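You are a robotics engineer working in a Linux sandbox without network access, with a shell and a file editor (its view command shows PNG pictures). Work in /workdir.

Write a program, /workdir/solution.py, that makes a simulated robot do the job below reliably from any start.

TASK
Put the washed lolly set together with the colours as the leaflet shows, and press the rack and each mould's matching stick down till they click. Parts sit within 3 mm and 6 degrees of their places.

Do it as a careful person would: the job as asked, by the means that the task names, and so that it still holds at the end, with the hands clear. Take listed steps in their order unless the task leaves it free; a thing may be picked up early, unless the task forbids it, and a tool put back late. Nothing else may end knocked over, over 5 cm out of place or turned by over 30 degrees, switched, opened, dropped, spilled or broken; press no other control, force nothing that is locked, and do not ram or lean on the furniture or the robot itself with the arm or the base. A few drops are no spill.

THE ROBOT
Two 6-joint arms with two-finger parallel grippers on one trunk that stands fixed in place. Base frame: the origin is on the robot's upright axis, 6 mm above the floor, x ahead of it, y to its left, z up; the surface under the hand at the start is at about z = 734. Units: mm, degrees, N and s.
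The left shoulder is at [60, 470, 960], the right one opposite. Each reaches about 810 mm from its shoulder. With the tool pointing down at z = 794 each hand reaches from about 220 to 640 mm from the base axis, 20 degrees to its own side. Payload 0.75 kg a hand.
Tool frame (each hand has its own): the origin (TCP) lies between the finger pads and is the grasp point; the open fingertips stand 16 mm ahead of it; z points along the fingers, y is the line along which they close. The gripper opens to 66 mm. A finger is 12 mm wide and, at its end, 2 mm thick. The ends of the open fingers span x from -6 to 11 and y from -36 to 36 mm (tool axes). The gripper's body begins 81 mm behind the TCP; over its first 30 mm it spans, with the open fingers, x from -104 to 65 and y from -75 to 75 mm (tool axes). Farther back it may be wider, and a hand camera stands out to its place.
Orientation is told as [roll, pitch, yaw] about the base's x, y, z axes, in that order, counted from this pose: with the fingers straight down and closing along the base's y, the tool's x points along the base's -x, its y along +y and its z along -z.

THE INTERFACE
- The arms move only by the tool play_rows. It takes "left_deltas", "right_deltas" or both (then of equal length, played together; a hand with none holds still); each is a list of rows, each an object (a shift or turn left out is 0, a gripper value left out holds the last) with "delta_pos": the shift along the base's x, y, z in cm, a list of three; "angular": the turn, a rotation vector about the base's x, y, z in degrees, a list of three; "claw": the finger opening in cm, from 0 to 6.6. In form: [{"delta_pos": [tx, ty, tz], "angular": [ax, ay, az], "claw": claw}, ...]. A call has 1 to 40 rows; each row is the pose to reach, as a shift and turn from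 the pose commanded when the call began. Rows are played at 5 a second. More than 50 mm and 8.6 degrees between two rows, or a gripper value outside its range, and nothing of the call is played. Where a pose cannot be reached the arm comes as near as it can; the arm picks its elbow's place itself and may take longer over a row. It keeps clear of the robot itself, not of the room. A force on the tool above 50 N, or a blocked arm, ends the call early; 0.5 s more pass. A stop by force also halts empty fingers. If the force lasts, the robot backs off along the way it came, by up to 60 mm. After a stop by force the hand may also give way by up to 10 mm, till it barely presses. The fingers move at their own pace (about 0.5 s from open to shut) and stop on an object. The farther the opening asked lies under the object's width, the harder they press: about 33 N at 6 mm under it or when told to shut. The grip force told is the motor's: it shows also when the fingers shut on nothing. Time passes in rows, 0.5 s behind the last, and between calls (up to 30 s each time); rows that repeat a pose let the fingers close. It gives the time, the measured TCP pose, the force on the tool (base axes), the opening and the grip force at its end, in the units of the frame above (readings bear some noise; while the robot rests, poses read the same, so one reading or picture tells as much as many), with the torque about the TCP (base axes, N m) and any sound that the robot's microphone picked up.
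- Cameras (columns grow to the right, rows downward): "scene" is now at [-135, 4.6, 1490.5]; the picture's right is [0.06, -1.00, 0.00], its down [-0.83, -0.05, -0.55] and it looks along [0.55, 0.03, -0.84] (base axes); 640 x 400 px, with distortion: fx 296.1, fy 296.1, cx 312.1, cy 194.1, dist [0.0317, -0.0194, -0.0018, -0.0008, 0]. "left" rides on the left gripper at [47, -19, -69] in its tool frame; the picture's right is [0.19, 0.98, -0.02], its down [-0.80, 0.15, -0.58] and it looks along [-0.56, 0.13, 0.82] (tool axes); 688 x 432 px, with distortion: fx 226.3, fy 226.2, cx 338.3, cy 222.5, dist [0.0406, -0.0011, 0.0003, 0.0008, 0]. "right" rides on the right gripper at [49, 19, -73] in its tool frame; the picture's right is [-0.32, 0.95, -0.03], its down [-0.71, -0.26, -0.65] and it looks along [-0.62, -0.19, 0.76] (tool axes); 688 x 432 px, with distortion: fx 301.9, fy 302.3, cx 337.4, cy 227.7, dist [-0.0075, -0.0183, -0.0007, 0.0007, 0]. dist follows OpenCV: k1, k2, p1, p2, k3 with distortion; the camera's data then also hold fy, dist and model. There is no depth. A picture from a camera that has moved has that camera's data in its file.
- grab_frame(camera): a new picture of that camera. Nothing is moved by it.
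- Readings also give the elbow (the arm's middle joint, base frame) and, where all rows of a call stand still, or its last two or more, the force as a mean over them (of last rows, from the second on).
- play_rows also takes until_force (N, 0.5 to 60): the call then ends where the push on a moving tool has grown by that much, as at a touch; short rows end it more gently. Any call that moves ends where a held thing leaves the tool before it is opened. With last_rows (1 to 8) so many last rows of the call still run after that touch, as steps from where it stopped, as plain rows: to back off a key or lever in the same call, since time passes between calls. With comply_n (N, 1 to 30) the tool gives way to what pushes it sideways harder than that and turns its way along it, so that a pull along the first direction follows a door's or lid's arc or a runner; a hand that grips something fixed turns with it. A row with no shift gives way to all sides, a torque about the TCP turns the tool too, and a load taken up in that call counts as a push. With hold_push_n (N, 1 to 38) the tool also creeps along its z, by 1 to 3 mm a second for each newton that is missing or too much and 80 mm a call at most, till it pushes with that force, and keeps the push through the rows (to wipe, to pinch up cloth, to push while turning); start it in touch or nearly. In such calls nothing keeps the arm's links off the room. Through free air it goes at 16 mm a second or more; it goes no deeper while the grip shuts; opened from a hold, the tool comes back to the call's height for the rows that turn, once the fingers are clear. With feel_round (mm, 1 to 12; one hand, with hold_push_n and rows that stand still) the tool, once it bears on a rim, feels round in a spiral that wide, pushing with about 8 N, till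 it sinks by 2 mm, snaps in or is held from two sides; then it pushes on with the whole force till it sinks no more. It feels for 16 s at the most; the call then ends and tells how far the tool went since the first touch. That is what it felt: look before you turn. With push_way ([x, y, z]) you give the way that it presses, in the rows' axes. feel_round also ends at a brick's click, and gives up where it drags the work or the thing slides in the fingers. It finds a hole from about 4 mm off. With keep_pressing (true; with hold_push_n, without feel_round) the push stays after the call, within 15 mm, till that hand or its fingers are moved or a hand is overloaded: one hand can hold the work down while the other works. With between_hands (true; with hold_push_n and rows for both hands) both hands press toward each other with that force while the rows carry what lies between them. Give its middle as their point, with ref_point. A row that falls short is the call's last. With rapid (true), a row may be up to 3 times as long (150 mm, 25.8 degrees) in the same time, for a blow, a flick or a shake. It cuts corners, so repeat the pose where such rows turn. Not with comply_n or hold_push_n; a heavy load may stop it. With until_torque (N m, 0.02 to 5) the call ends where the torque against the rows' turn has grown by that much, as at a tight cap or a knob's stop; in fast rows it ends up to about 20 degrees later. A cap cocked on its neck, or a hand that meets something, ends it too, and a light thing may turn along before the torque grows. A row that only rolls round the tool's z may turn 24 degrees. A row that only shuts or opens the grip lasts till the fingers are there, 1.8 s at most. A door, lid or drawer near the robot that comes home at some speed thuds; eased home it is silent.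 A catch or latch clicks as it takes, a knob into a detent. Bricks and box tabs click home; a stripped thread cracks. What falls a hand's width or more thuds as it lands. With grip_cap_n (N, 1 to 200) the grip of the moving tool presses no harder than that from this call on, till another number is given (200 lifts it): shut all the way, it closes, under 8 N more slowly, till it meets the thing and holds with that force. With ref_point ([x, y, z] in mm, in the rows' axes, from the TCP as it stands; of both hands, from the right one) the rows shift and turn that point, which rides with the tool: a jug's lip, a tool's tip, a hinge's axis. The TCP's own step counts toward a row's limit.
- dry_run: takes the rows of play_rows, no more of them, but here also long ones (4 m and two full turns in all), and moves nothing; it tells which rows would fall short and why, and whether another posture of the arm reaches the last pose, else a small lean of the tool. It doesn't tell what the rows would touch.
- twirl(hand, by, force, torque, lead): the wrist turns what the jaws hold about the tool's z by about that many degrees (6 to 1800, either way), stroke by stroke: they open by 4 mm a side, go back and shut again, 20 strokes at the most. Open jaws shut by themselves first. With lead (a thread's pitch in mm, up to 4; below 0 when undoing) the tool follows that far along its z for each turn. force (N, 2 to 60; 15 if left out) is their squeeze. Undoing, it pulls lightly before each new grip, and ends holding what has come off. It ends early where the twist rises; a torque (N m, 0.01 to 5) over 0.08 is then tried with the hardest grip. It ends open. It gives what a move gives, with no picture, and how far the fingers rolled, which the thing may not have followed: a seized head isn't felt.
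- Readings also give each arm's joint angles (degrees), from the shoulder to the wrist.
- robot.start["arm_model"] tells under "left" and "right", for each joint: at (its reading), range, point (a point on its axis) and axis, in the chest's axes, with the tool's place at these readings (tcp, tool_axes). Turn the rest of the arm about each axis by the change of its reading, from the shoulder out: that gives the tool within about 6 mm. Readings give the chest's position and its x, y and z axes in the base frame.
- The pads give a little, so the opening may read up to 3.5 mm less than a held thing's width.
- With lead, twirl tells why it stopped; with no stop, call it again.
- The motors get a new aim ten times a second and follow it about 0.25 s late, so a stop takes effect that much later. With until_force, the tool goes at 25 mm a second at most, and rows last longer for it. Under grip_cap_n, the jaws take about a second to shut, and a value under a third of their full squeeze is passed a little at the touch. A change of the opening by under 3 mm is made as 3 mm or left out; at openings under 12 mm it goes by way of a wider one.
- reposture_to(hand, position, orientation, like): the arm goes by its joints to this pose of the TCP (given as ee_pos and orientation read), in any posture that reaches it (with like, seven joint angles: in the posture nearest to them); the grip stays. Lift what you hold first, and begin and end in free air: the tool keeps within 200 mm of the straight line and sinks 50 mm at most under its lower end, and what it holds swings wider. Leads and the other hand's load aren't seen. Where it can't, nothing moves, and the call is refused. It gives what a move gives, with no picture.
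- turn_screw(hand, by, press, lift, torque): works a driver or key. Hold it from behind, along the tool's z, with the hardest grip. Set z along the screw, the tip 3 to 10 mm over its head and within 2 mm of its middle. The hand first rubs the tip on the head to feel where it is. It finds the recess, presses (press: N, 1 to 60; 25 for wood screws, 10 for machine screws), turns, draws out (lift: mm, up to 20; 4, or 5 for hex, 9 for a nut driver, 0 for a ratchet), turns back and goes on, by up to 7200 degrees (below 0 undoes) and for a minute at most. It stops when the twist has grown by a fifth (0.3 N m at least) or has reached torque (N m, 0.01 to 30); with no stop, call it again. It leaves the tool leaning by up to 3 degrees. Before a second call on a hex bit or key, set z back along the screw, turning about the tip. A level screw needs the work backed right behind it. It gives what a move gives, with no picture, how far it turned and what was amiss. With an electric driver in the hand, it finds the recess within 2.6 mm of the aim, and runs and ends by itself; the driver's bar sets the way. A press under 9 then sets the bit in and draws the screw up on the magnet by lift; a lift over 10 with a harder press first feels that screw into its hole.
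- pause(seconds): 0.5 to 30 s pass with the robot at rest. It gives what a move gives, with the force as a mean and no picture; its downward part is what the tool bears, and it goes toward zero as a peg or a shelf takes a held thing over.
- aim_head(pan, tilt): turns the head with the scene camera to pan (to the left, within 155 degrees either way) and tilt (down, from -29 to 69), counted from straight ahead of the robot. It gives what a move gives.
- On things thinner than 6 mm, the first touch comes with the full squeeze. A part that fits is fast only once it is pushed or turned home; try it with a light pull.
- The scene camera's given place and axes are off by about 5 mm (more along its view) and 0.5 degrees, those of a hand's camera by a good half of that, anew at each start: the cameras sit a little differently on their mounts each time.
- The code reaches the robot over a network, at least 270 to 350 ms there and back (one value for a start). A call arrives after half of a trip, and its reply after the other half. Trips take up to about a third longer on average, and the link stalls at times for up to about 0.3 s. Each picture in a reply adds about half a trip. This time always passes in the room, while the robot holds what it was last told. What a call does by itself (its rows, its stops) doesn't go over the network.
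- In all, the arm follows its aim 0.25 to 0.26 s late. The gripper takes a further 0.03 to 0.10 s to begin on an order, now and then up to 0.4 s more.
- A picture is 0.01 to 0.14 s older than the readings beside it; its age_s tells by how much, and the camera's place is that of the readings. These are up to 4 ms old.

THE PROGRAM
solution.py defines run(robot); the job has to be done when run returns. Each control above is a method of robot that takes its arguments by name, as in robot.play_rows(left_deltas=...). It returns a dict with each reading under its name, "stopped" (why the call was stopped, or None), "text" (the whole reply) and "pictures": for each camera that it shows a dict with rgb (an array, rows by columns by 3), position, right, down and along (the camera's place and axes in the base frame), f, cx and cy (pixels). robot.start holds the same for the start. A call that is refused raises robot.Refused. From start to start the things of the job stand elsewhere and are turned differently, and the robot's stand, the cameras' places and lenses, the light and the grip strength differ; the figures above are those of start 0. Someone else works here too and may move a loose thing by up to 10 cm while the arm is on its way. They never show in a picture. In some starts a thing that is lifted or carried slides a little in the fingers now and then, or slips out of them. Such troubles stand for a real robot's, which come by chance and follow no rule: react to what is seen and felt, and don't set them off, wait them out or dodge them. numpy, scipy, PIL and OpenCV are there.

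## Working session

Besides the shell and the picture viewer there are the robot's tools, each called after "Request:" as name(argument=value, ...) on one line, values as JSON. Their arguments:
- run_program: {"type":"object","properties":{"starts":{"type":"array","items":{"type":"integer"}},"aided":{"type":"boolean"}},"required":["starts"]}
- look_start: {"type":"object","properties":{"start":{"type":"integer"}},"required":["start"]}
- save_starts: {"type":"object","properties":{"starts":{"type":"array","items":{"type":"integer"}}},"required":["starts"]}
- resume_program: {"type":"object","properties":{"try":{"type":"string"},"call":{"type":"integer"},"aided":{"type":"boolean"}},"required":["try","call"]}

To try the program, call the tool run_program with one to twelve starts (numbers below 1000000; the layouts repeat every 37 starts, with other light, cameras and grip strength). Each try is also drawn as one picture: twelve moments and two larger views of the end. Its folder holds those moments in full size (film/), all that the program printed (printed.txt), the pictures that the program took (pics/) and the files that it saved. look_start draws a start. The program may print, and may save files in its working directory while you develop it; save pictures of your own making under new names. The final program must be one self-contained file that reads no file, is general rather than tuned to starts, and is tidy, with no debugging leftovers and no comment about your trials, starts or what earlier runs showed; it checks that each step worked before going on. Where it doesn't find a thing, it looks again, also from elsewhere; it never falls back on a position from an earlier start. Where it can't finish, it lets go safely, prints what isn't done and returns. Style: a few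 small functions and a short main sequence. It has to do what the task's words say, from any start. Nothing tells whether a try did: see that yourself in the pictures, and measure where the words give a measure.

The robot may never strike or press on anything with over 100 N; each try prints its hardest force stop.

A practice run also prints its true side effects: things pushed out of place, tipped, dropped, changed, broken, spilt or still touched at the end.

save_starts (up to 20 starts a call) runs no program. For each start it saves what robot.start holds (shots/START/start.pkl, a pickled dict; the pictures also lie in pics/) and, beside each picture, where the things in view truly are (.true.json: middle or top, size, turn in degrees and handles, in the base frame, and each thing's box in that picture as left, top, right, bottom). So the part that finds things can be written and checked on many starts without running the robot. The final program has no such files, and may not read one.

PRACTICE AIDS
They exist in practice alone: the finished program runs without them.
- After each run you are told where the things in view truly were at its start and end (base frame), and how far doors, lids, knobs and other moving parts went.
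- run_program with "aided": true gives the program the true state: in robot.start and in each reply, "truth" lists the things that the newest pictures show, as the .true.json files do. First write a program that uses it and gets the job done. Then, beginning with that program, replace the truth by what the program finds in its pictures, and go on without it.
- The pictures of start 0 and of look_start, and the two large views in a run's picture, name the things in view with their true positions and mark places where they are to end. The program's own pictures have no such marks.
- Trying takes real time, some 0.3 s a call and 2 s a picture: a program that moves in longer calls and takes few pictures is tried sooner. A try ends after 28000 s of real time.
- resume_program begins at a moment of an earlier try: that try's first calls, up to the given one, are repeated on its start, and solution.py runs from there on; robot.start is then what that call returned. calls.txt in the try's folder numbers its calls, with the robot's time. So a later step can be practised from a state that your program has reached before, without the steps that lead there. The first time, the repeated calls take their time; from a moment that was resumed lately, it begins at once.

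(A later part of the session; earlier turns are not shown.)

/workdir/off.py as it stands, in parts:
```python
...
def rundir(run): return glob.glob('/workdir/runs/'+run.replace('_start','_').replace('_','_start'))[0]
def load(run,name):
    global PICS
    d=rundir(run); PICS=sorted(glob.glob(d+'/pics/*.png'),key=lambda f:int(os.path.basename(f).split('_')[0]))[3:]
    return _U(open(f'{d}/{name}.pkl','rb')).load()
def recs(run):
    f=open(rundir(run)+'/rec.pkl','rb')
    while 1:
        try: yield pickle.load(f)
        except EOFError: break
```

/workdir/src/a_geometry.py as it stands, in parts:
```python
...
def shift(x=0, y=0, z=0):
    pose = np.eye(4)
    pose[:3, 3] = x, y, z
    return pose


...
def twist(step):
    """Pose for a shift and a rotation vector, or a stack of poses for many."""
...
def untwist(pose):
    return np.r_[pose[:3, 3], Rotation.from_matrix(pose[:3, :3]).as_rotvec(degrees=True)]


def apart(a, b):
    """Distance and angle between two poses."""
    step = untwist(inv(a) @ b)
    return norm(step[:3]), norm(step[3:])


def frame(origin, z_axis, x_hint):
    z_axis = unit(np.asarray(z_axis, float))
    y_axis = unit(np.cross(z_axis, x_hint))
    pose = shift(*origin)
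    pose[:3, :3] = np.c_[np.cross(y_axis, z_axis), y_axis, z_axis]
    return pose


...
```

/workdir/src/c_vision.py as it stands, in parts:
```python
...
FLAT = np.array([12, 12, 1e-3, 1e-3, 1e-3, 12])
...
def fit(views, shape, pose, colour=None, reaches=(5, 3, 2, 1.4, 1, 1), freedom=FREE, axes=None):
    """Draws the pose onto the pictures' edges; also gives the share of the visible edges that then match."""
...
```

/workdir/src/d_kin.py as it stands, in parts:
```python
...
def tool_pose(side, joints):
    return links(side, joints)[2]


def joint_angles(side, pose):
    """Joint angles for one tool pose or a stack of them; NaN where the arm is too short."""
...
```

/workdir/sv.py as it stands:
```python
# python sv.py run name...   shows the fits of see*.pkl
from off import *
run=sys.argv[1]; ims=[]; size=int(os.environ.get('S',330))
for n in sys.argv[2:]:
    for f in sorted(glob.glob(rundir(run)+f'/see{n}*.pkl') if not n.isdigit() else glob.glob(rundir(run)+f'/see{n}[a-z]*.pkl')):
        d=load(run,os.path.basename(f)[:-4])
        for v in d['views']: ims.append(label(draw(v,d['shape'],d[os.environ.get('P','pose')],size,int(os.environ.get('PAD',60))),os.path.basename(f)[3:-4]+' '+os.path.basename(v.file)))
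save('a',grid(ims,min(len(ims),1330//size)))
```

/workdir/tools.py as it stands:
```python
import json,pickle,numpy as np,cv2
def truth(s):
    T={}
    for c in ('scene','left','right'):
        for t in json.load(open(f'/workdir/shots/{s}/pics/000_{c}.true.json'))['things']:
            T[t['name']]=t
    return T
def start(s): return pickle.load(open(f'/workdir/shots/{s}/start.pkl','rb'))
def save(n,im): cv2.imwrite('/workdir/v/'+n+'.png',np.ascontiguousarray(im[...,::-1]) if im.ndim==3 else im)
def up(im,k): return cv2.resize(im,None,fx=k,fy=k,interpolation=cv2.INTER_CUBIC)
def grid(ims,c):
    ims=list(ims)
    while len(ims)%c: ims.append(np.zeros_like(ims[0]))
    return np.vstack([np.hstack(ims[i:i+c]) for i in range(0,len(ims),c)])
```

View /workdir/v/a.png

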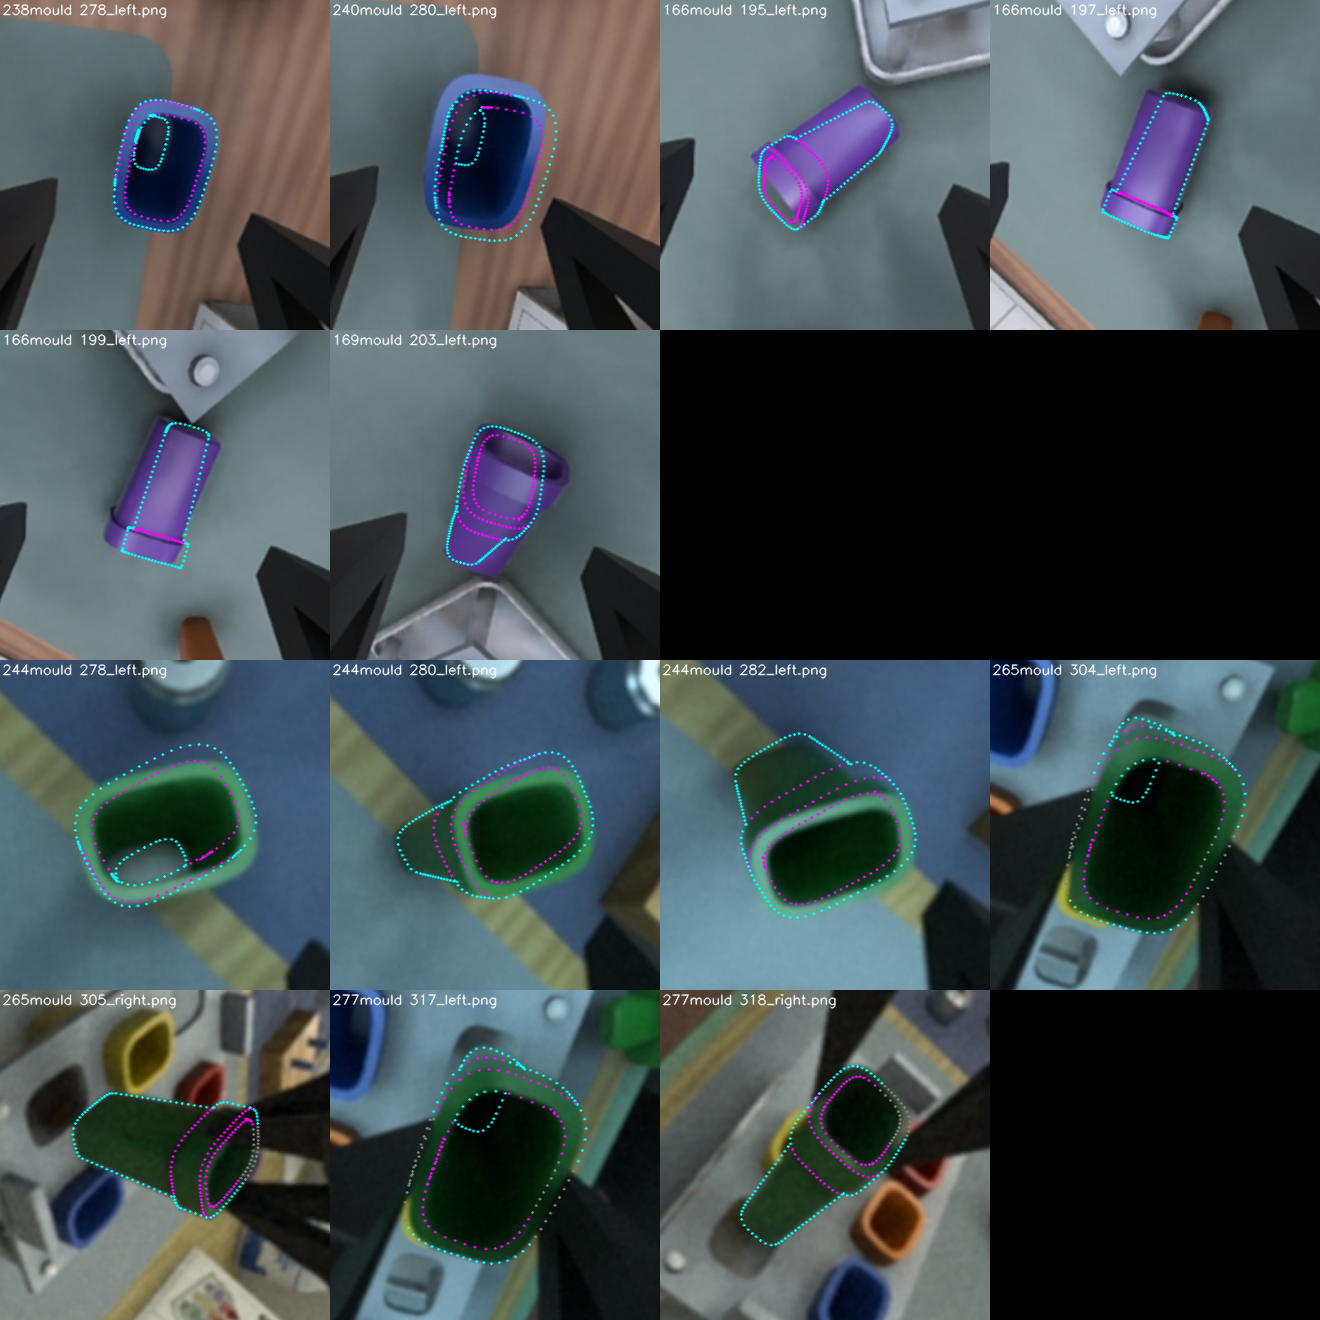

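```bash
cd /workdir && python - <<'E'
from off import *
for run in('023_0','023_2','023_3'):
    last={}; out=[]
    for name,kw,r,n in recs(run):
        if name=='start':
            M={}
            for s in('left','right'):
                P=shift(*r[s+'_ee_pos']); P[:3,:3]=Rotation.from_euler('xyz',r[s+'_orientation'],True).as_matrix()*(-1,1,-1); p=r['pictures'][s]; M[s]=inv(P)@frame(p['position'],p['along'],p['right'])
        if name=='play_rows':
            for s in('left','right'):
                P=shift(*r[s+'_ee_pos']); P[:3,:3]=Rotation.from_euler('xyz',r[s+'_orientation'],True).as_matrix()*(-1,1,-1); last[s]=P
            if run=='023_0' and n in(236,237,239): print(n,len(list(kw.values())[0]),r['t'],r['left_ee_pos'],r['left_joint angles'])
        if name=='grab_frame' and kw['camera']!='scene':
            s=kw['camera']; p=r['pictures'][s]; d=apart(last[s]@M[s],frame(p['position'],p['along'],p['right']))
            if d[0]>.6 or d[1]>.3 or (run=='023_0' and n==238): out.append((n,s[0],np.round(d,1).tolist(),p['age_s']))
            if run=='023_0' and n==238: print([k for k in r], r['text'][:300])
    print(run,out)
d=load('023_0','see238mould'); print(d['start'],d['pose'],d['views'][0].pose); d=load('023_0','see240mould'); print(d['pose'],d['views'][0].pose)
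E
```

```text
236 22 505.4 [555.0, 156.6, 971.4] [30.7, 41.2, 0.0, 45.1, 4.9, 81.0, 23.0]
237 22 510.7 [628.1, 330.3, 862.7] [15.6, 65.6, 0.0, 18.4, -5.4, 99.3, -79.5]
['stopped', 'text', 'taken', 'pictures'] taken
239 5 513.2 [624.8, 332.1, 828.3] [15.6, 57.6, 0.0, 40.8, -5.7, 82.0, -78.4]
023_0 [(27, 'l', [0.8, 0.1], 0.023), (60, 'r', [0.7, 0.0], 0.028), (145, 'l', [0.6, 0.1], 0.032), (154, 'l', [0.8, 0.1], 0.03), (164, 'l', [0.6, 0.1], 0.041), (173, 'l', [2.1, 0.4], 0.032), (175, 'l', [0.7, 0.1], 0.023), (182, 'l', [0.8, 0.1], 0.048), (189, 'r', [0.6, 0.1], 0.036), (200, 'l', [0.7, 0.1], 0.044), (238, 'l', [0.3, 0.1], 0.028), (245, 'l', [0.7, 0.1], 0.041), (295, 'l', [0.6, 0.1], 0.047), (318, 'l', [0.7, 0.1], 0.046), (377, 'r', [0.7, 0.1], 0.041), (437, 'r', [0.7, 0.4], 0.048), (480, 'l', [0.7, 0.1], 0.036), (540, 'r', [0.7, 0.1], 0.036)]
023_2 [(29, 'l', [0.7, 0.0], 0.107), (38, 'l', [0.7, 0.3], 0.107), (42, 'l', [0.7, 0.1], 0.102), (90, 'l', [0.8, 0.1], 0.097), (112, 'l', [0.7, 0.1], 0.109), (132, 'l', [0.7, 0.2], 0.1), (134, 'l', [0.8, 0.1], 0.105), (142, 'l', [0.6, 0.1], 0.102), (146, 'l', [0.6, 0.2], 0.125), (274, 'l', [0.7, 0.1], 0.11), (350, 'r', [0.7, 0.1], 0.116), (407, 'l', [0.6, 0.1], 0.105), (408, 'r', [0.8, 0.1], 0.107), (416, 'l', [0.7, 0.0], 0.102), (417, 'r', [0.7, 0.1], 0.09), (429, 'l', [0.6, 0.2], 0.11), (431, 'l', [0.8, 0.2], 0.098), (486, 'l', [0.6, 0.1], 0.113), (500, 'l', [0.8, 0.2], 0.118), (504, 'l', [0.7, 0.2], 0.122), (565, 'l', [0.8, 0.3], 0.122), (569, 'l', [0.6, 0.1], 0.106)]
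023_3 [(19, 'l', [0.7, 0.1], 0.038), (39, 'l', [0.8, 0.1], 0.033), (44, 'r', [0.6, 0.0], 0.052), (60, 'r', [0.6, 0.1], 0.043), (223, 'r', [0.8, 0.1], 0.029), (252, 'l', [0.7, 0.1], 0.052), (426, 'l', [0.9, 0.1], 0.04), (439, 'l', [0.8, 0.1], 0.029), (454, 'r', [0.6, 0.2], 0.048), (471, 'r', [0.8, 0.6], 0.03), (526, 'r', [0.7, 0.1], 0.027)]
[[  0.07  -1.    -0.   626.81]
 [  1.     0.07  -0.   351.62]
 [  0.    -0.     1.   733.83]
 [  0.     0.     0.     1.  ]] [[  0.09  -1.    -0.   631.32]
 [  1.     0.09  -0.   343.13]
 [  0.    -0.     1.   733.83]
 [  0.     0.     0.     1.  ]] [[  0.99   0.11   0.06 611.64]
 [  0.12  -0.9   -0.42 369.68]
 [  0.01   0.42  -0.91 938.98]
 [  0.     0.     0.     1.  ]]
[[  0.08  -1.    -0.   631.58]
 [  1.     0.08  -0.   347.7 ]
 [  0.    -0.     1.   733.83]
 [  0.     0.     0.     1.  ]] [[  0.99   0.06   0.1  605.44]
 [  0.09  -0.9   -0.43 372.93]
 [  0.06   0.44  -0.9  903.73]
 [  0.     0.     0.     1.  ]]
```

```bash
cd /workdir && python - <<'E'
from off import *
for name,kw,r,n in recs('023_0'):
    if name=='play_rows' and 235<n<256: print(n,len(list(kw.values())[0]),r['t'],r['left_ee_pos'],r['left_orientation'],r['left_contact_force'],r['left_ft_torque'])
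d=load('023_0','see238mould'); e=load('023_0','see240mould')
save('a',np.hstack([cv2.imread(x['views'][0].file)[...,::-1] for x in(d,e)]))
E
```

```text
236 22 505.4 [555.0, 156.6, 971.4] [-9.6, -9.7, -6.6] [-15.1, 9.3, -5.7] [-0.17, -0.08, 0.06]
237 22 510.7 [628.1, 330.3, 862.7] [-2.2, 5.8, -94.5] [-13.7, 3.4, 0.1] [-0.08, -0.18, -0.03]
239 5 513.2 [624.8, 332.1, 828.3] [0.8, 5.6, -94.8] [21.9, -5.7, -1.6] [-0.02, 0.28, 0.01]
241 2 515.1 [624.7, 332.2, 828.3] [0.8, 5.6, -94.8] [22.0, -5.9, -1.7] [0.0, 0.28, 0.04]
242 2 516.3 [624.7, 332.2, 828.3] [0.8, 5.6, -94.8] [22.5, -5.4, -1.3] [0.01, 0.25, 0.02]
243 7 518.6 [625.1, 322.2, 889.0] [0.6, 5.5, -95.4] [-19.5, 5.8, -2.0] [-0.05, -0.27, 0.01]
244 7 520.9 [628.1, 345.5, 860.4] [-4.4, 8.6, -118.6] [9.6, -3.6, 3.3] [0.04, 0.24, 0.06]
246 13 525.0 [589.2, 290.2, 841.8] [-26.3, 40.4, -158.4] [9.1, -6.3, -3.6] [-0.06, 0.01, 0.06]
248 13 529.0 [571.7, 324.7, 849.1] [16.2, 28.9, -105.0] [9.9, -6.1, -3.1] [0.21, 0.1, 0.1]
250 16 533.9 [639.1, 377.4, 862.9] [-0.3, -20.9, -90.2] [-20.0, -0.2, -0.2] [0.07, -0.26, 0.1]
252 5 536.4 [634.2, 359.2, 830.8] [0.9, -23.3, -92.7] [6.2, 0.3, 1.8] [0.09, 0.25, -0.1]
254 4 538.6 [635.0, 350.8, 817.5] [1.6, -24.1, -92.9] [3.7, 0.3, 3.5] [0.08, 0.22, -0.08]
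255 2 539.9 [633.0, 348.4, 810.3] [1.4, -24.0, -93.0] [-3.3, 1.5, 2.3] [-0.06, 0.08, 0.02]
```

View /workdir/v/a.png

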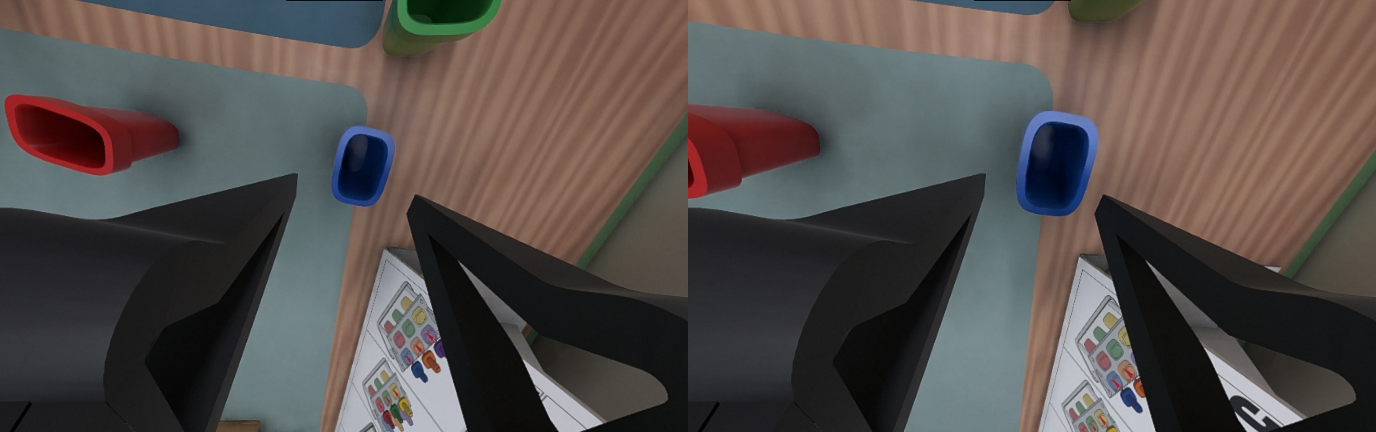

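```bash
cd /workdir && python - <<'E'
from off import *
b=load('023_0','at235')['bench']; print(b.arms[0].errors)
def pose(r,s):
    P=shift(*r[s+'_ee_pos']); P[:3,:3]=Rotation.from_euler('xyz',r[s+'_orientation'],True).as_matrix()*(-1,1,-1); return P
for run in('023_0','023_2','023_3'):
  aim={}
  for name,kw,r,n in recs(run):
    if name=='start': aim={s:pose(r,s) for s in('left','right')}
    if name=='play_rows':
        s=list(kw)[0].split('_')[0]; side=1 if s=='left' else -1; row=kw[s+'_deltas'][-1]
        A=aim[s].copy(); A[:3,3]+=np.array(row['delta_pos'])*10; A[:3,:3]=Rotation.from_rotvec(row['angular'],degrees=True).as_matrix()@A[:3,:3]; aim[s]=A
        if r['stopped'] or 'out of reach' in r['text']: aim[s]=pose(r,s)
        q=np.delete(r[s+'_joint angles'],2); d=apart(tool_pose(side,q),pose(r,s))
        if (run=='023_0' and n in(236,237,239,243,244)) or d[0]>2 or q[2]<22: print(run,n,s,np.round(d,1),q,joint_angles(side,pose(r,s))-q,joint_angles(side,A)-q,[l for l in r['text'].split('\n') if 'allow' in l])
E
```

```text
[[ 0.96 -0.    0.44 -3.55  1.19  0.77]
 [-0.36 -0.3   1.84 -0.12  0.09  0.06]
 [-0.37 -0.14  0.06  0.45 -0.33 -0.  ]]
023_0 168 left [0.6 0.1] [  32.3   67.8   16.7    6.2  107.3 -114.3] [ 0.03  0.3  -0.66  0.07  0.36  0.06] [-0.59 -2.78  9.84  0.91 -7.   -1.07] ["left joints allow a turn about the tool's z of: [60.0, -290.0]"]
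023_0 170 left [0.6 0.1] [  32.3   67.8   16.7    6.2  107.3 -114.3] [ 0.03  0.3  -0.66  0.07  0.36  0.06] [-0.59 -2.78  9.84  0.91 -7.   -1.07] ["left joints allow a turn about the tool's z of: [60.0, -290.0]"]
023_0 236 left [0.3 0.1] [30.7 41.2 45.1  4.9 81.  23. ] [-0.01 -0.03  0.1   0.01 -0.08  0.04] [ 0.23 -0.99  2.62 -1.6  -2.75  0.05] ["left joints allow a turn about the tool's z of: [190.0, -150.0]"]
023_0 237 left [0.4 0.1] [ 15.6  65.6  18.4  -5.4  99.3 -79.5] [ 0.01  0.03 -0.11  0.07  0.03  0.01] [-0.4  -6.46 13.33  0.42 -9.23  0.41] ["left joints allow a turn about the tool's z of: [90.0, -250.0]"]
023_0 239 left [0.8 0.1] [ 15.6  57.6  40.8  -5.7  82.  -78.4] [ 0.06 -0.03 -0.04 -0.01 -0.02  0.03] [ 0.01 -4.91  5.59  0.09 -5.27  0.19] ["left joints allow a turn about the tool's z of: [90.0, -250.0]"]
023_0 243 left [0.6 0.1] [ 16.6  58.2  28.   -5.6  94.3 -79.3] [-0.06 -0.14  0.17  0.07 -0.08  0.03] [-0.06 -3.54  7.67  0.27 -6.54  0.16] ["left joints allow a turn about the tool's z of: [90.0, -250.0]"]
023_0 244 left [0.6 0.1] [  15.6   59.7   30.9   -9.4   91.8 -102.9] [-0.04 -0.09  0.07  0.04 -0.02  0.09] [-0.46 -3.42  6.73  0.69 -5.73  0.45] ["left joints allow a turn about the tool's z of: [70.0, -270.0]"]
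```

```bash
cd /workdir && cat > t8.py <<'E'
from off import *
def pose(r,s):
    P=shift(*r[s+'_ee_pos']); P[:3,:3]=Rotation.from_euler('xyz',r[s+'_orientation'],True).as_matrix()*(-1,1,-1); return P
for run in sys.argv[1:]:
  b=load(run,os.path.basename(glob.glob(rundir(run)+'/at*.pkl')[0])[:-4])['bench']
  D={'left':[[]],'right':[[]]}
  for name,kw,r,n in recs(run):
    if name=='start': aim={s:pose(r,s) for s in('left','right')}
    if name=='play_rows':
        s=list(kw)[0].split('_')[0]; side=1 if s=='left' else -1; row=kw[s+'_deltas'][-1]
        A=aim[s].copy(); A[:3,3]+=np.array(row['delta_pos'])*10; A[:3,:3]=Rotation.from_rotvec(row['angular'],degrees=True).as_matrix()@A[:3,:3]; aim[s]=A
        if r['stopped'] or 'out of reach' in r['text']: aim[s]=pose(r,s); D[s].append([]); print(n,r['text'].split('\n')[0][:250],[l for l in r['text'].split('\n') if 'reach' in l]); continue
        q=np.delete(r[s+'_joint angles'],2); D[s][-1].append(joint_angles(side,A)-q)
  for s in D:
    for seg in D[s]:
        if len(seg)>2: print(run,s,len(seg),np.nanmean(seg,0),np.nanstd(seg,0))
E
python t8.py 023_0 023_2 023_3
```

```text
149 t: 315.2 []
023_0 left 65 [-0.02  0.07 -0.37  0.33 -0.2  -0.34] [0.34 1.18 0.96 1.22 0.79 1.2 ]
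023_0 left 213 [ 0.14 -0.12  1.48  0.25 -1.96 -0.27] [0.39 1.88 2.21 1.39 2.15 1.42]
023_0 right 136 [ 0.58 -0.43  0.47 -0.15 -0.9   0.59] [0.38 1.15 1.05 2.87 1.18 2.78]
523 t: 1143.4 ['right hand out of reach, approached as far as the arm can: row 1 (row 1: joint 2 at its end (1 is at the shoulder); short by 10.0 mm and 1.0 degrees)']
023_2 left 259 [ 0.06 -0.42  0.02  0.18 -0.39 -0.09] [0.31 1.01 0.61 0.96 0.73 0.99]
023_2 right 129 [-0.1   0.46  0.43 -0.96 -0.51  1.12] [0.44 1.46 1.25 3.3  1.73 3.38]
023_2 right 13 [ 0.04 -1.55  1.08  0.78 -0.63 -0.66] [0.22 0.99 0.59 0.75 0.4  0.85]
023_3 left 229 [ 0.28 -0.29  0.08 -0.62 -0.99  0.54] [0.39 1.26 1.14 0.89 1.01 0.81]
023_3 right 178 [ 0.05  0.04  0.16 -0.01 -0.81 -0.03] [0.39 1.4  1.51 1.21 1.7  1.27]
```

```bash
cd /workdir && cat > t8.py <<'E'
from off import *
def pose(r,s):
    P=shift(*r[s+'_ee_pos']); P[:3,:3]=Rotation.from_euler('xyz',r[s+'_orientation'],True).as_matrix()*(-1,1,-1); return P
def off(A,x):
    B=A@twist(np.r_[0,0,0,x[3:]]); B[...,:3,3]+=x[:3]; return B
for run in sys.argv[1:]:
  b=load(run,os.path.basename(glob.glob(rundir(run)+'/at*.pkl')[0])[:-4])['bench']
  for name,kw,r,n in recs(run):
    if name=='start': aim={s:pose(r,s) for s in('left','right')}; D={s:[[aim[s]]] for s in aim}
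    if name=='play_rows':
        s=list(kw)[0].split('_')[0]; side=1 if s=='left' else -1; row=kw[s+'_deltas'][-1]
        A=aim[s].copy(); A[:3,3]+=np.array(row['delta_pos'])*10; A[:3,:3]=Rotation.from_rotvec(row['angular'],degrees=True).as_matrix()@A[:3,:3]; aim[s]=A
        if r['stopped'] or 'out of reach' in r['text']: aim[s]=pose(r,s); D[s].append([aim[s]]); continue
        q=np.delete(r[s+'_joint angles'],2); D[s][-1].append((A,q))
  for arm in b.arms:
    for seg in D[arm.name]:
        if len(seg)<10: continue
        A,q=map(np.array,zip(*seg[1:]))
        tr=lambda x:joint_angles(arm.side,off(A,x))-q
        T=tool_pose(arm.side,joint_angles(arm.side,seg[0])+arm.errors[0]); x0=np.r_[(T-seg[0])[:3,3],untwist(inv(seg[0])@T)[3:]]
        x=least_squares(lambda x:np.nan_to_num(tr(x)-np.nanmean(tr(x),0)).ravel(),x0,loss='soft_l1',f_scale=.3).x
        print(run,arm.name,len(A),'H0',np.nanstd(tr(0*x),0),'cal',np.nanstd(tr(x0),0),'fit',np.nanstd(tr(x),0)); print('      x0',x0,'x',x,'trail',np.nanmean(tr(x0),0)-arm.errors[0])
E
python t8.py 023_0 023_2 023_3
```

```text
023_0 left 65 H0 [0.34 1.18 0.96 1.22 0.79 1.2 ] cal [1.09 1.6  1.97 3.39 3.05 3.01] fit [0.2  1.1  0.5  0.21 0.33 0.25]
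      x0 [-2.81  7.44 -1.7  -3.9  -0.11  0.46] x [ 0.01 -0.19  8.79  0.46 -0.94  4.31] trail [-0.62 -0.05 -0.64  1.09 -0.12  0.2 ]
023_0 left 213 H0 [0.39 1.88 2.21 1.39 2.15 1.42] cal [1.1  3.   4.88 5.66 5.53 5.55] fit [0.17 1.21 0.6  0.3  0.39 0.26]
      x0 [-2.01  6.68 -2.69 -0.27 -3.72  1.13] x [ 1.31 -0.62 12.69  1.37  0.53  5.27] trail [-1.09 -1.04  3.45  4.74 -4.48 -3.64]
023_0 right 136 H0 [0.38 1.15 1.05 2.87 1.18 2.78] cal [0.56 1.29 1.24 3.08 1.43 3.06] fit [0.18 1.01 0.59 0.35 0.36 0.41]
      x0 [-4.08  0.67  0.02 -0.41  1.22 -4.16] x [ 1.81 -0.62  8.31 -1.31 -0.22 13.17] trail [ 0.98 -0.35  0.28 -1.65 -0.38  1.04]
023_2 left 259 H0 [0.31 1.01 0.61 0.96 0.73 0.99] cal [1.26 1.52 2.12 3.76 2.92 3.77] fit [0.17 0.91 0.42 0.27 0.28 0.28]
      x0 [-6.9   9.49  0.84 -1.64  1.88  0.81] x [  0.29   0.08   5.07   0.52  -0.5  -22.92] trail [ 0.19 -1.42  2.02  0.66 -2.59 -0.21]
023_2 right 129 H0 [0.44 1.46 1.25 3.3  1.73 3.38] cal [0.49 1.91 2.2  2.56 2.53 2.54] fit [0.21 1.21 0.61 0.39 0.4  0.36]
      x0 [-4.62  9.59 -3.55 -2.    0.42 -0.71] x [-0.3   0.44 13.91 -1.34 -0.51 22.44] trail [ 0.55  1.28 -1.22 -1.54  1.41  0.73]
023_2 right 13 H0 [0.22 0.99 0.59 0.75 0.4  0.85] cal [1.21 0.89 1.25 1.32 0.18 1.39] fit [0.14 0.62 0.57 0.56 0.28 0.55]
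      x0 [-5.46  8.59 -0.98  1.67 -1.02  0.75] x [-11.85   2.99   1.41   0.41  -1.2    1.57] trail [ 2.02 -2.68  1.83 -2.81  0.19  3.71]
023_3 left 229 H0 [0.39 1.26 1.14 0.89 1.01 0.81] cal [0.52 1.78 2.86 1.65 2.73 1.42] fit [0.18 1.03 0.46 0.23 0.26 0.25]
      x0 [-2.9  -4.1  -0.63  1.63  1.75 -0.54] x [-0.82  1.    8.49  1.1  -0.51 -9.59] trail [ 1.14  0.84 -1.68 -2.61  1.42  1.04]
023_3 right 178 H0 [0.39 1.4  1.51 1.21 1.7  1.27] cal [1.3  1.9  3.01 4.25 3.72 3.71] fit [0.17 1.06 0.43 0.26 0.27 0.3 ]
      x0 [ 4.89 -2.62 -3.37  2.44 -2.9   3.02] x [-0.27 -0.29 11.42 -1.16 -0.62 20.61] trail [-0.96  0.23 -0.82  2.63 -0.78 -0.77]
```

```bash
cd /workdir && sed -i 's/^        T=tool_pose.*$/        x0=np.array([0,0,10,1.1*arm.side,-.5,0])/; s/; print(.      x0.*$/; print("   ",np.nanmean(tr(x0),0))/' t8.py && python t8.py 023_0 023_2 023_3; python - <<'E'
from off import *
for n in (238,240):
    d=load('023_0',f'see{n}mould'); v=d['views'][0]; p=v.meta; print(v.joints, untwist(inv(frame(p['position'],p['along'],p['right']))@v.pose))
    b=load('023_0','at235')['bench']
    for part in b.moulds:
        if not part.placed:
            P,m=fit([v],part.shape,part.pose,part.colour,(12,8,5,4,3,1.9,1.5),FLAT); print(part.name,m,(P-part.pose)[:3,3])
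E
```

```text
023_0 left 65 H0 [0.34 1.18 0.96 1.22 0.79 1.2 ] cal [0.31 1.09 0.75 0.44 0.81 0.49] fit [0.2  1.1  0.5  0.21 0.33 0.25]
    [-0.23 -1.15 -0.39  0.69  0.31 -0.5 ]
023_0 left 213 H0 [0.39 1.88 2.21 1.39 2.15 1.42] cal [0.34 1.53 1.31 1.32 1.43 1.23] fit [0.19 1.22 0.63 0.29 0.4  0.27]
    [ 0.09 -0.82  0.71  0.19 -0.63 -0.09]
023_0 right 136 H0 [0.38 1.15 1.05 2.87 1.18 2.78] cal [0.2  1.   0.69 0.54 0.44 0.56] fit [0.18 1.01 0.59 0.35 0.36 0.41]
    [ 0.27 -1.44  0.07  0.11 -0.03  0.58]
023_2 left 259 H0 [0.31 1.01 0.61 0.96 0.73 0.99] cal [0.3  0.96 0.68 0.69 0.84 0.73] fit [0.17 0.91 0.42 0.27 0.28 0.28]
    [-0.04 -1.46 -0.42  0.28  0.63  0.04]
023_2 right 129 H0 [0.44 1.46 1.25 3.3  1.73 3.38] cal [0.22 1.26 0.62 0.81 0.61 0.79] fit [0.21 1.21 0.61 0.39 0.4  0.36]
    [-0.11 -0.64  0.19 -0.12 -0.16  0.27]
023_2 right 13 H0 [0.22 0.99 0.59 0.75 0.4  0.85] cal [0.59 1.13 0.41 5.01 0.81 5.25] fit [0.14 0.62 0.57 0.56 0.28 0.55]
    [-0.56 -1.95 -0.53  4.7   1.15 -4.45]
023_3 left 229 H0 [0.39 1.26 1.14 0.89 1.01 0.81] cal [0.17 1.02 0.59 0.22 0.31 0.33] fit [0.18 1.03 0.46 0.23 0.26 0.25]
    [ 0.01 -0.8  -1.06  0.06  0.6   0.08]
023_3 right 178 H0 [0.39 1.4  1.51 1.21 1.7  1.27] cal [0.18 1.09 0.52 0.41 0.43 0.37] fit [0.17 1.06 0.43 0.26 0.27 0.3 ]
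    [-0.06 -0.97 -0.26  0.15  0.07  0.03]
[ 15.58  66.09  17.4   -5.28  99.83 -79.45] [-4.66  2.75 -1.89  4.16  0.57 -0.06]
blue mould 0.8579881656804735 [ 4.51 -8.48 -0.  ]
yellow mould 0.0 [0. 0. 0.]
green mould 0.0 [0. 0. 0.]
red mould 0.9904761904761904 [ 2.75 -6.24 -0.02]
[ 15.65  57.49  40.87  -5.59  81.97 -78.4 ] [-3.6   2.1  -2.28  4.1  -0.04  0.9 ]
blue mould 0.8154981549815498 [0.64 0.06 0.  ]
yellow mould 0.0 [0. 0. 0.]
green mould 0.0 [0. 0. 0.]
red mould 1.0 [0.02 0.42 0.  ]
```

```bash
cd /workdir && export OMP_NUM_THREADS=1 OPENBLAS_NUM_THREADS=1 && S=440 PAD=20 python sv.py 023_0 396 404s 302m 275 310m && python - <<'E'
from tools import *
a=cv2.imread('v/a.png')[...,::-1]; save('a',a[:1320])
E
```

```text
(no output)
```

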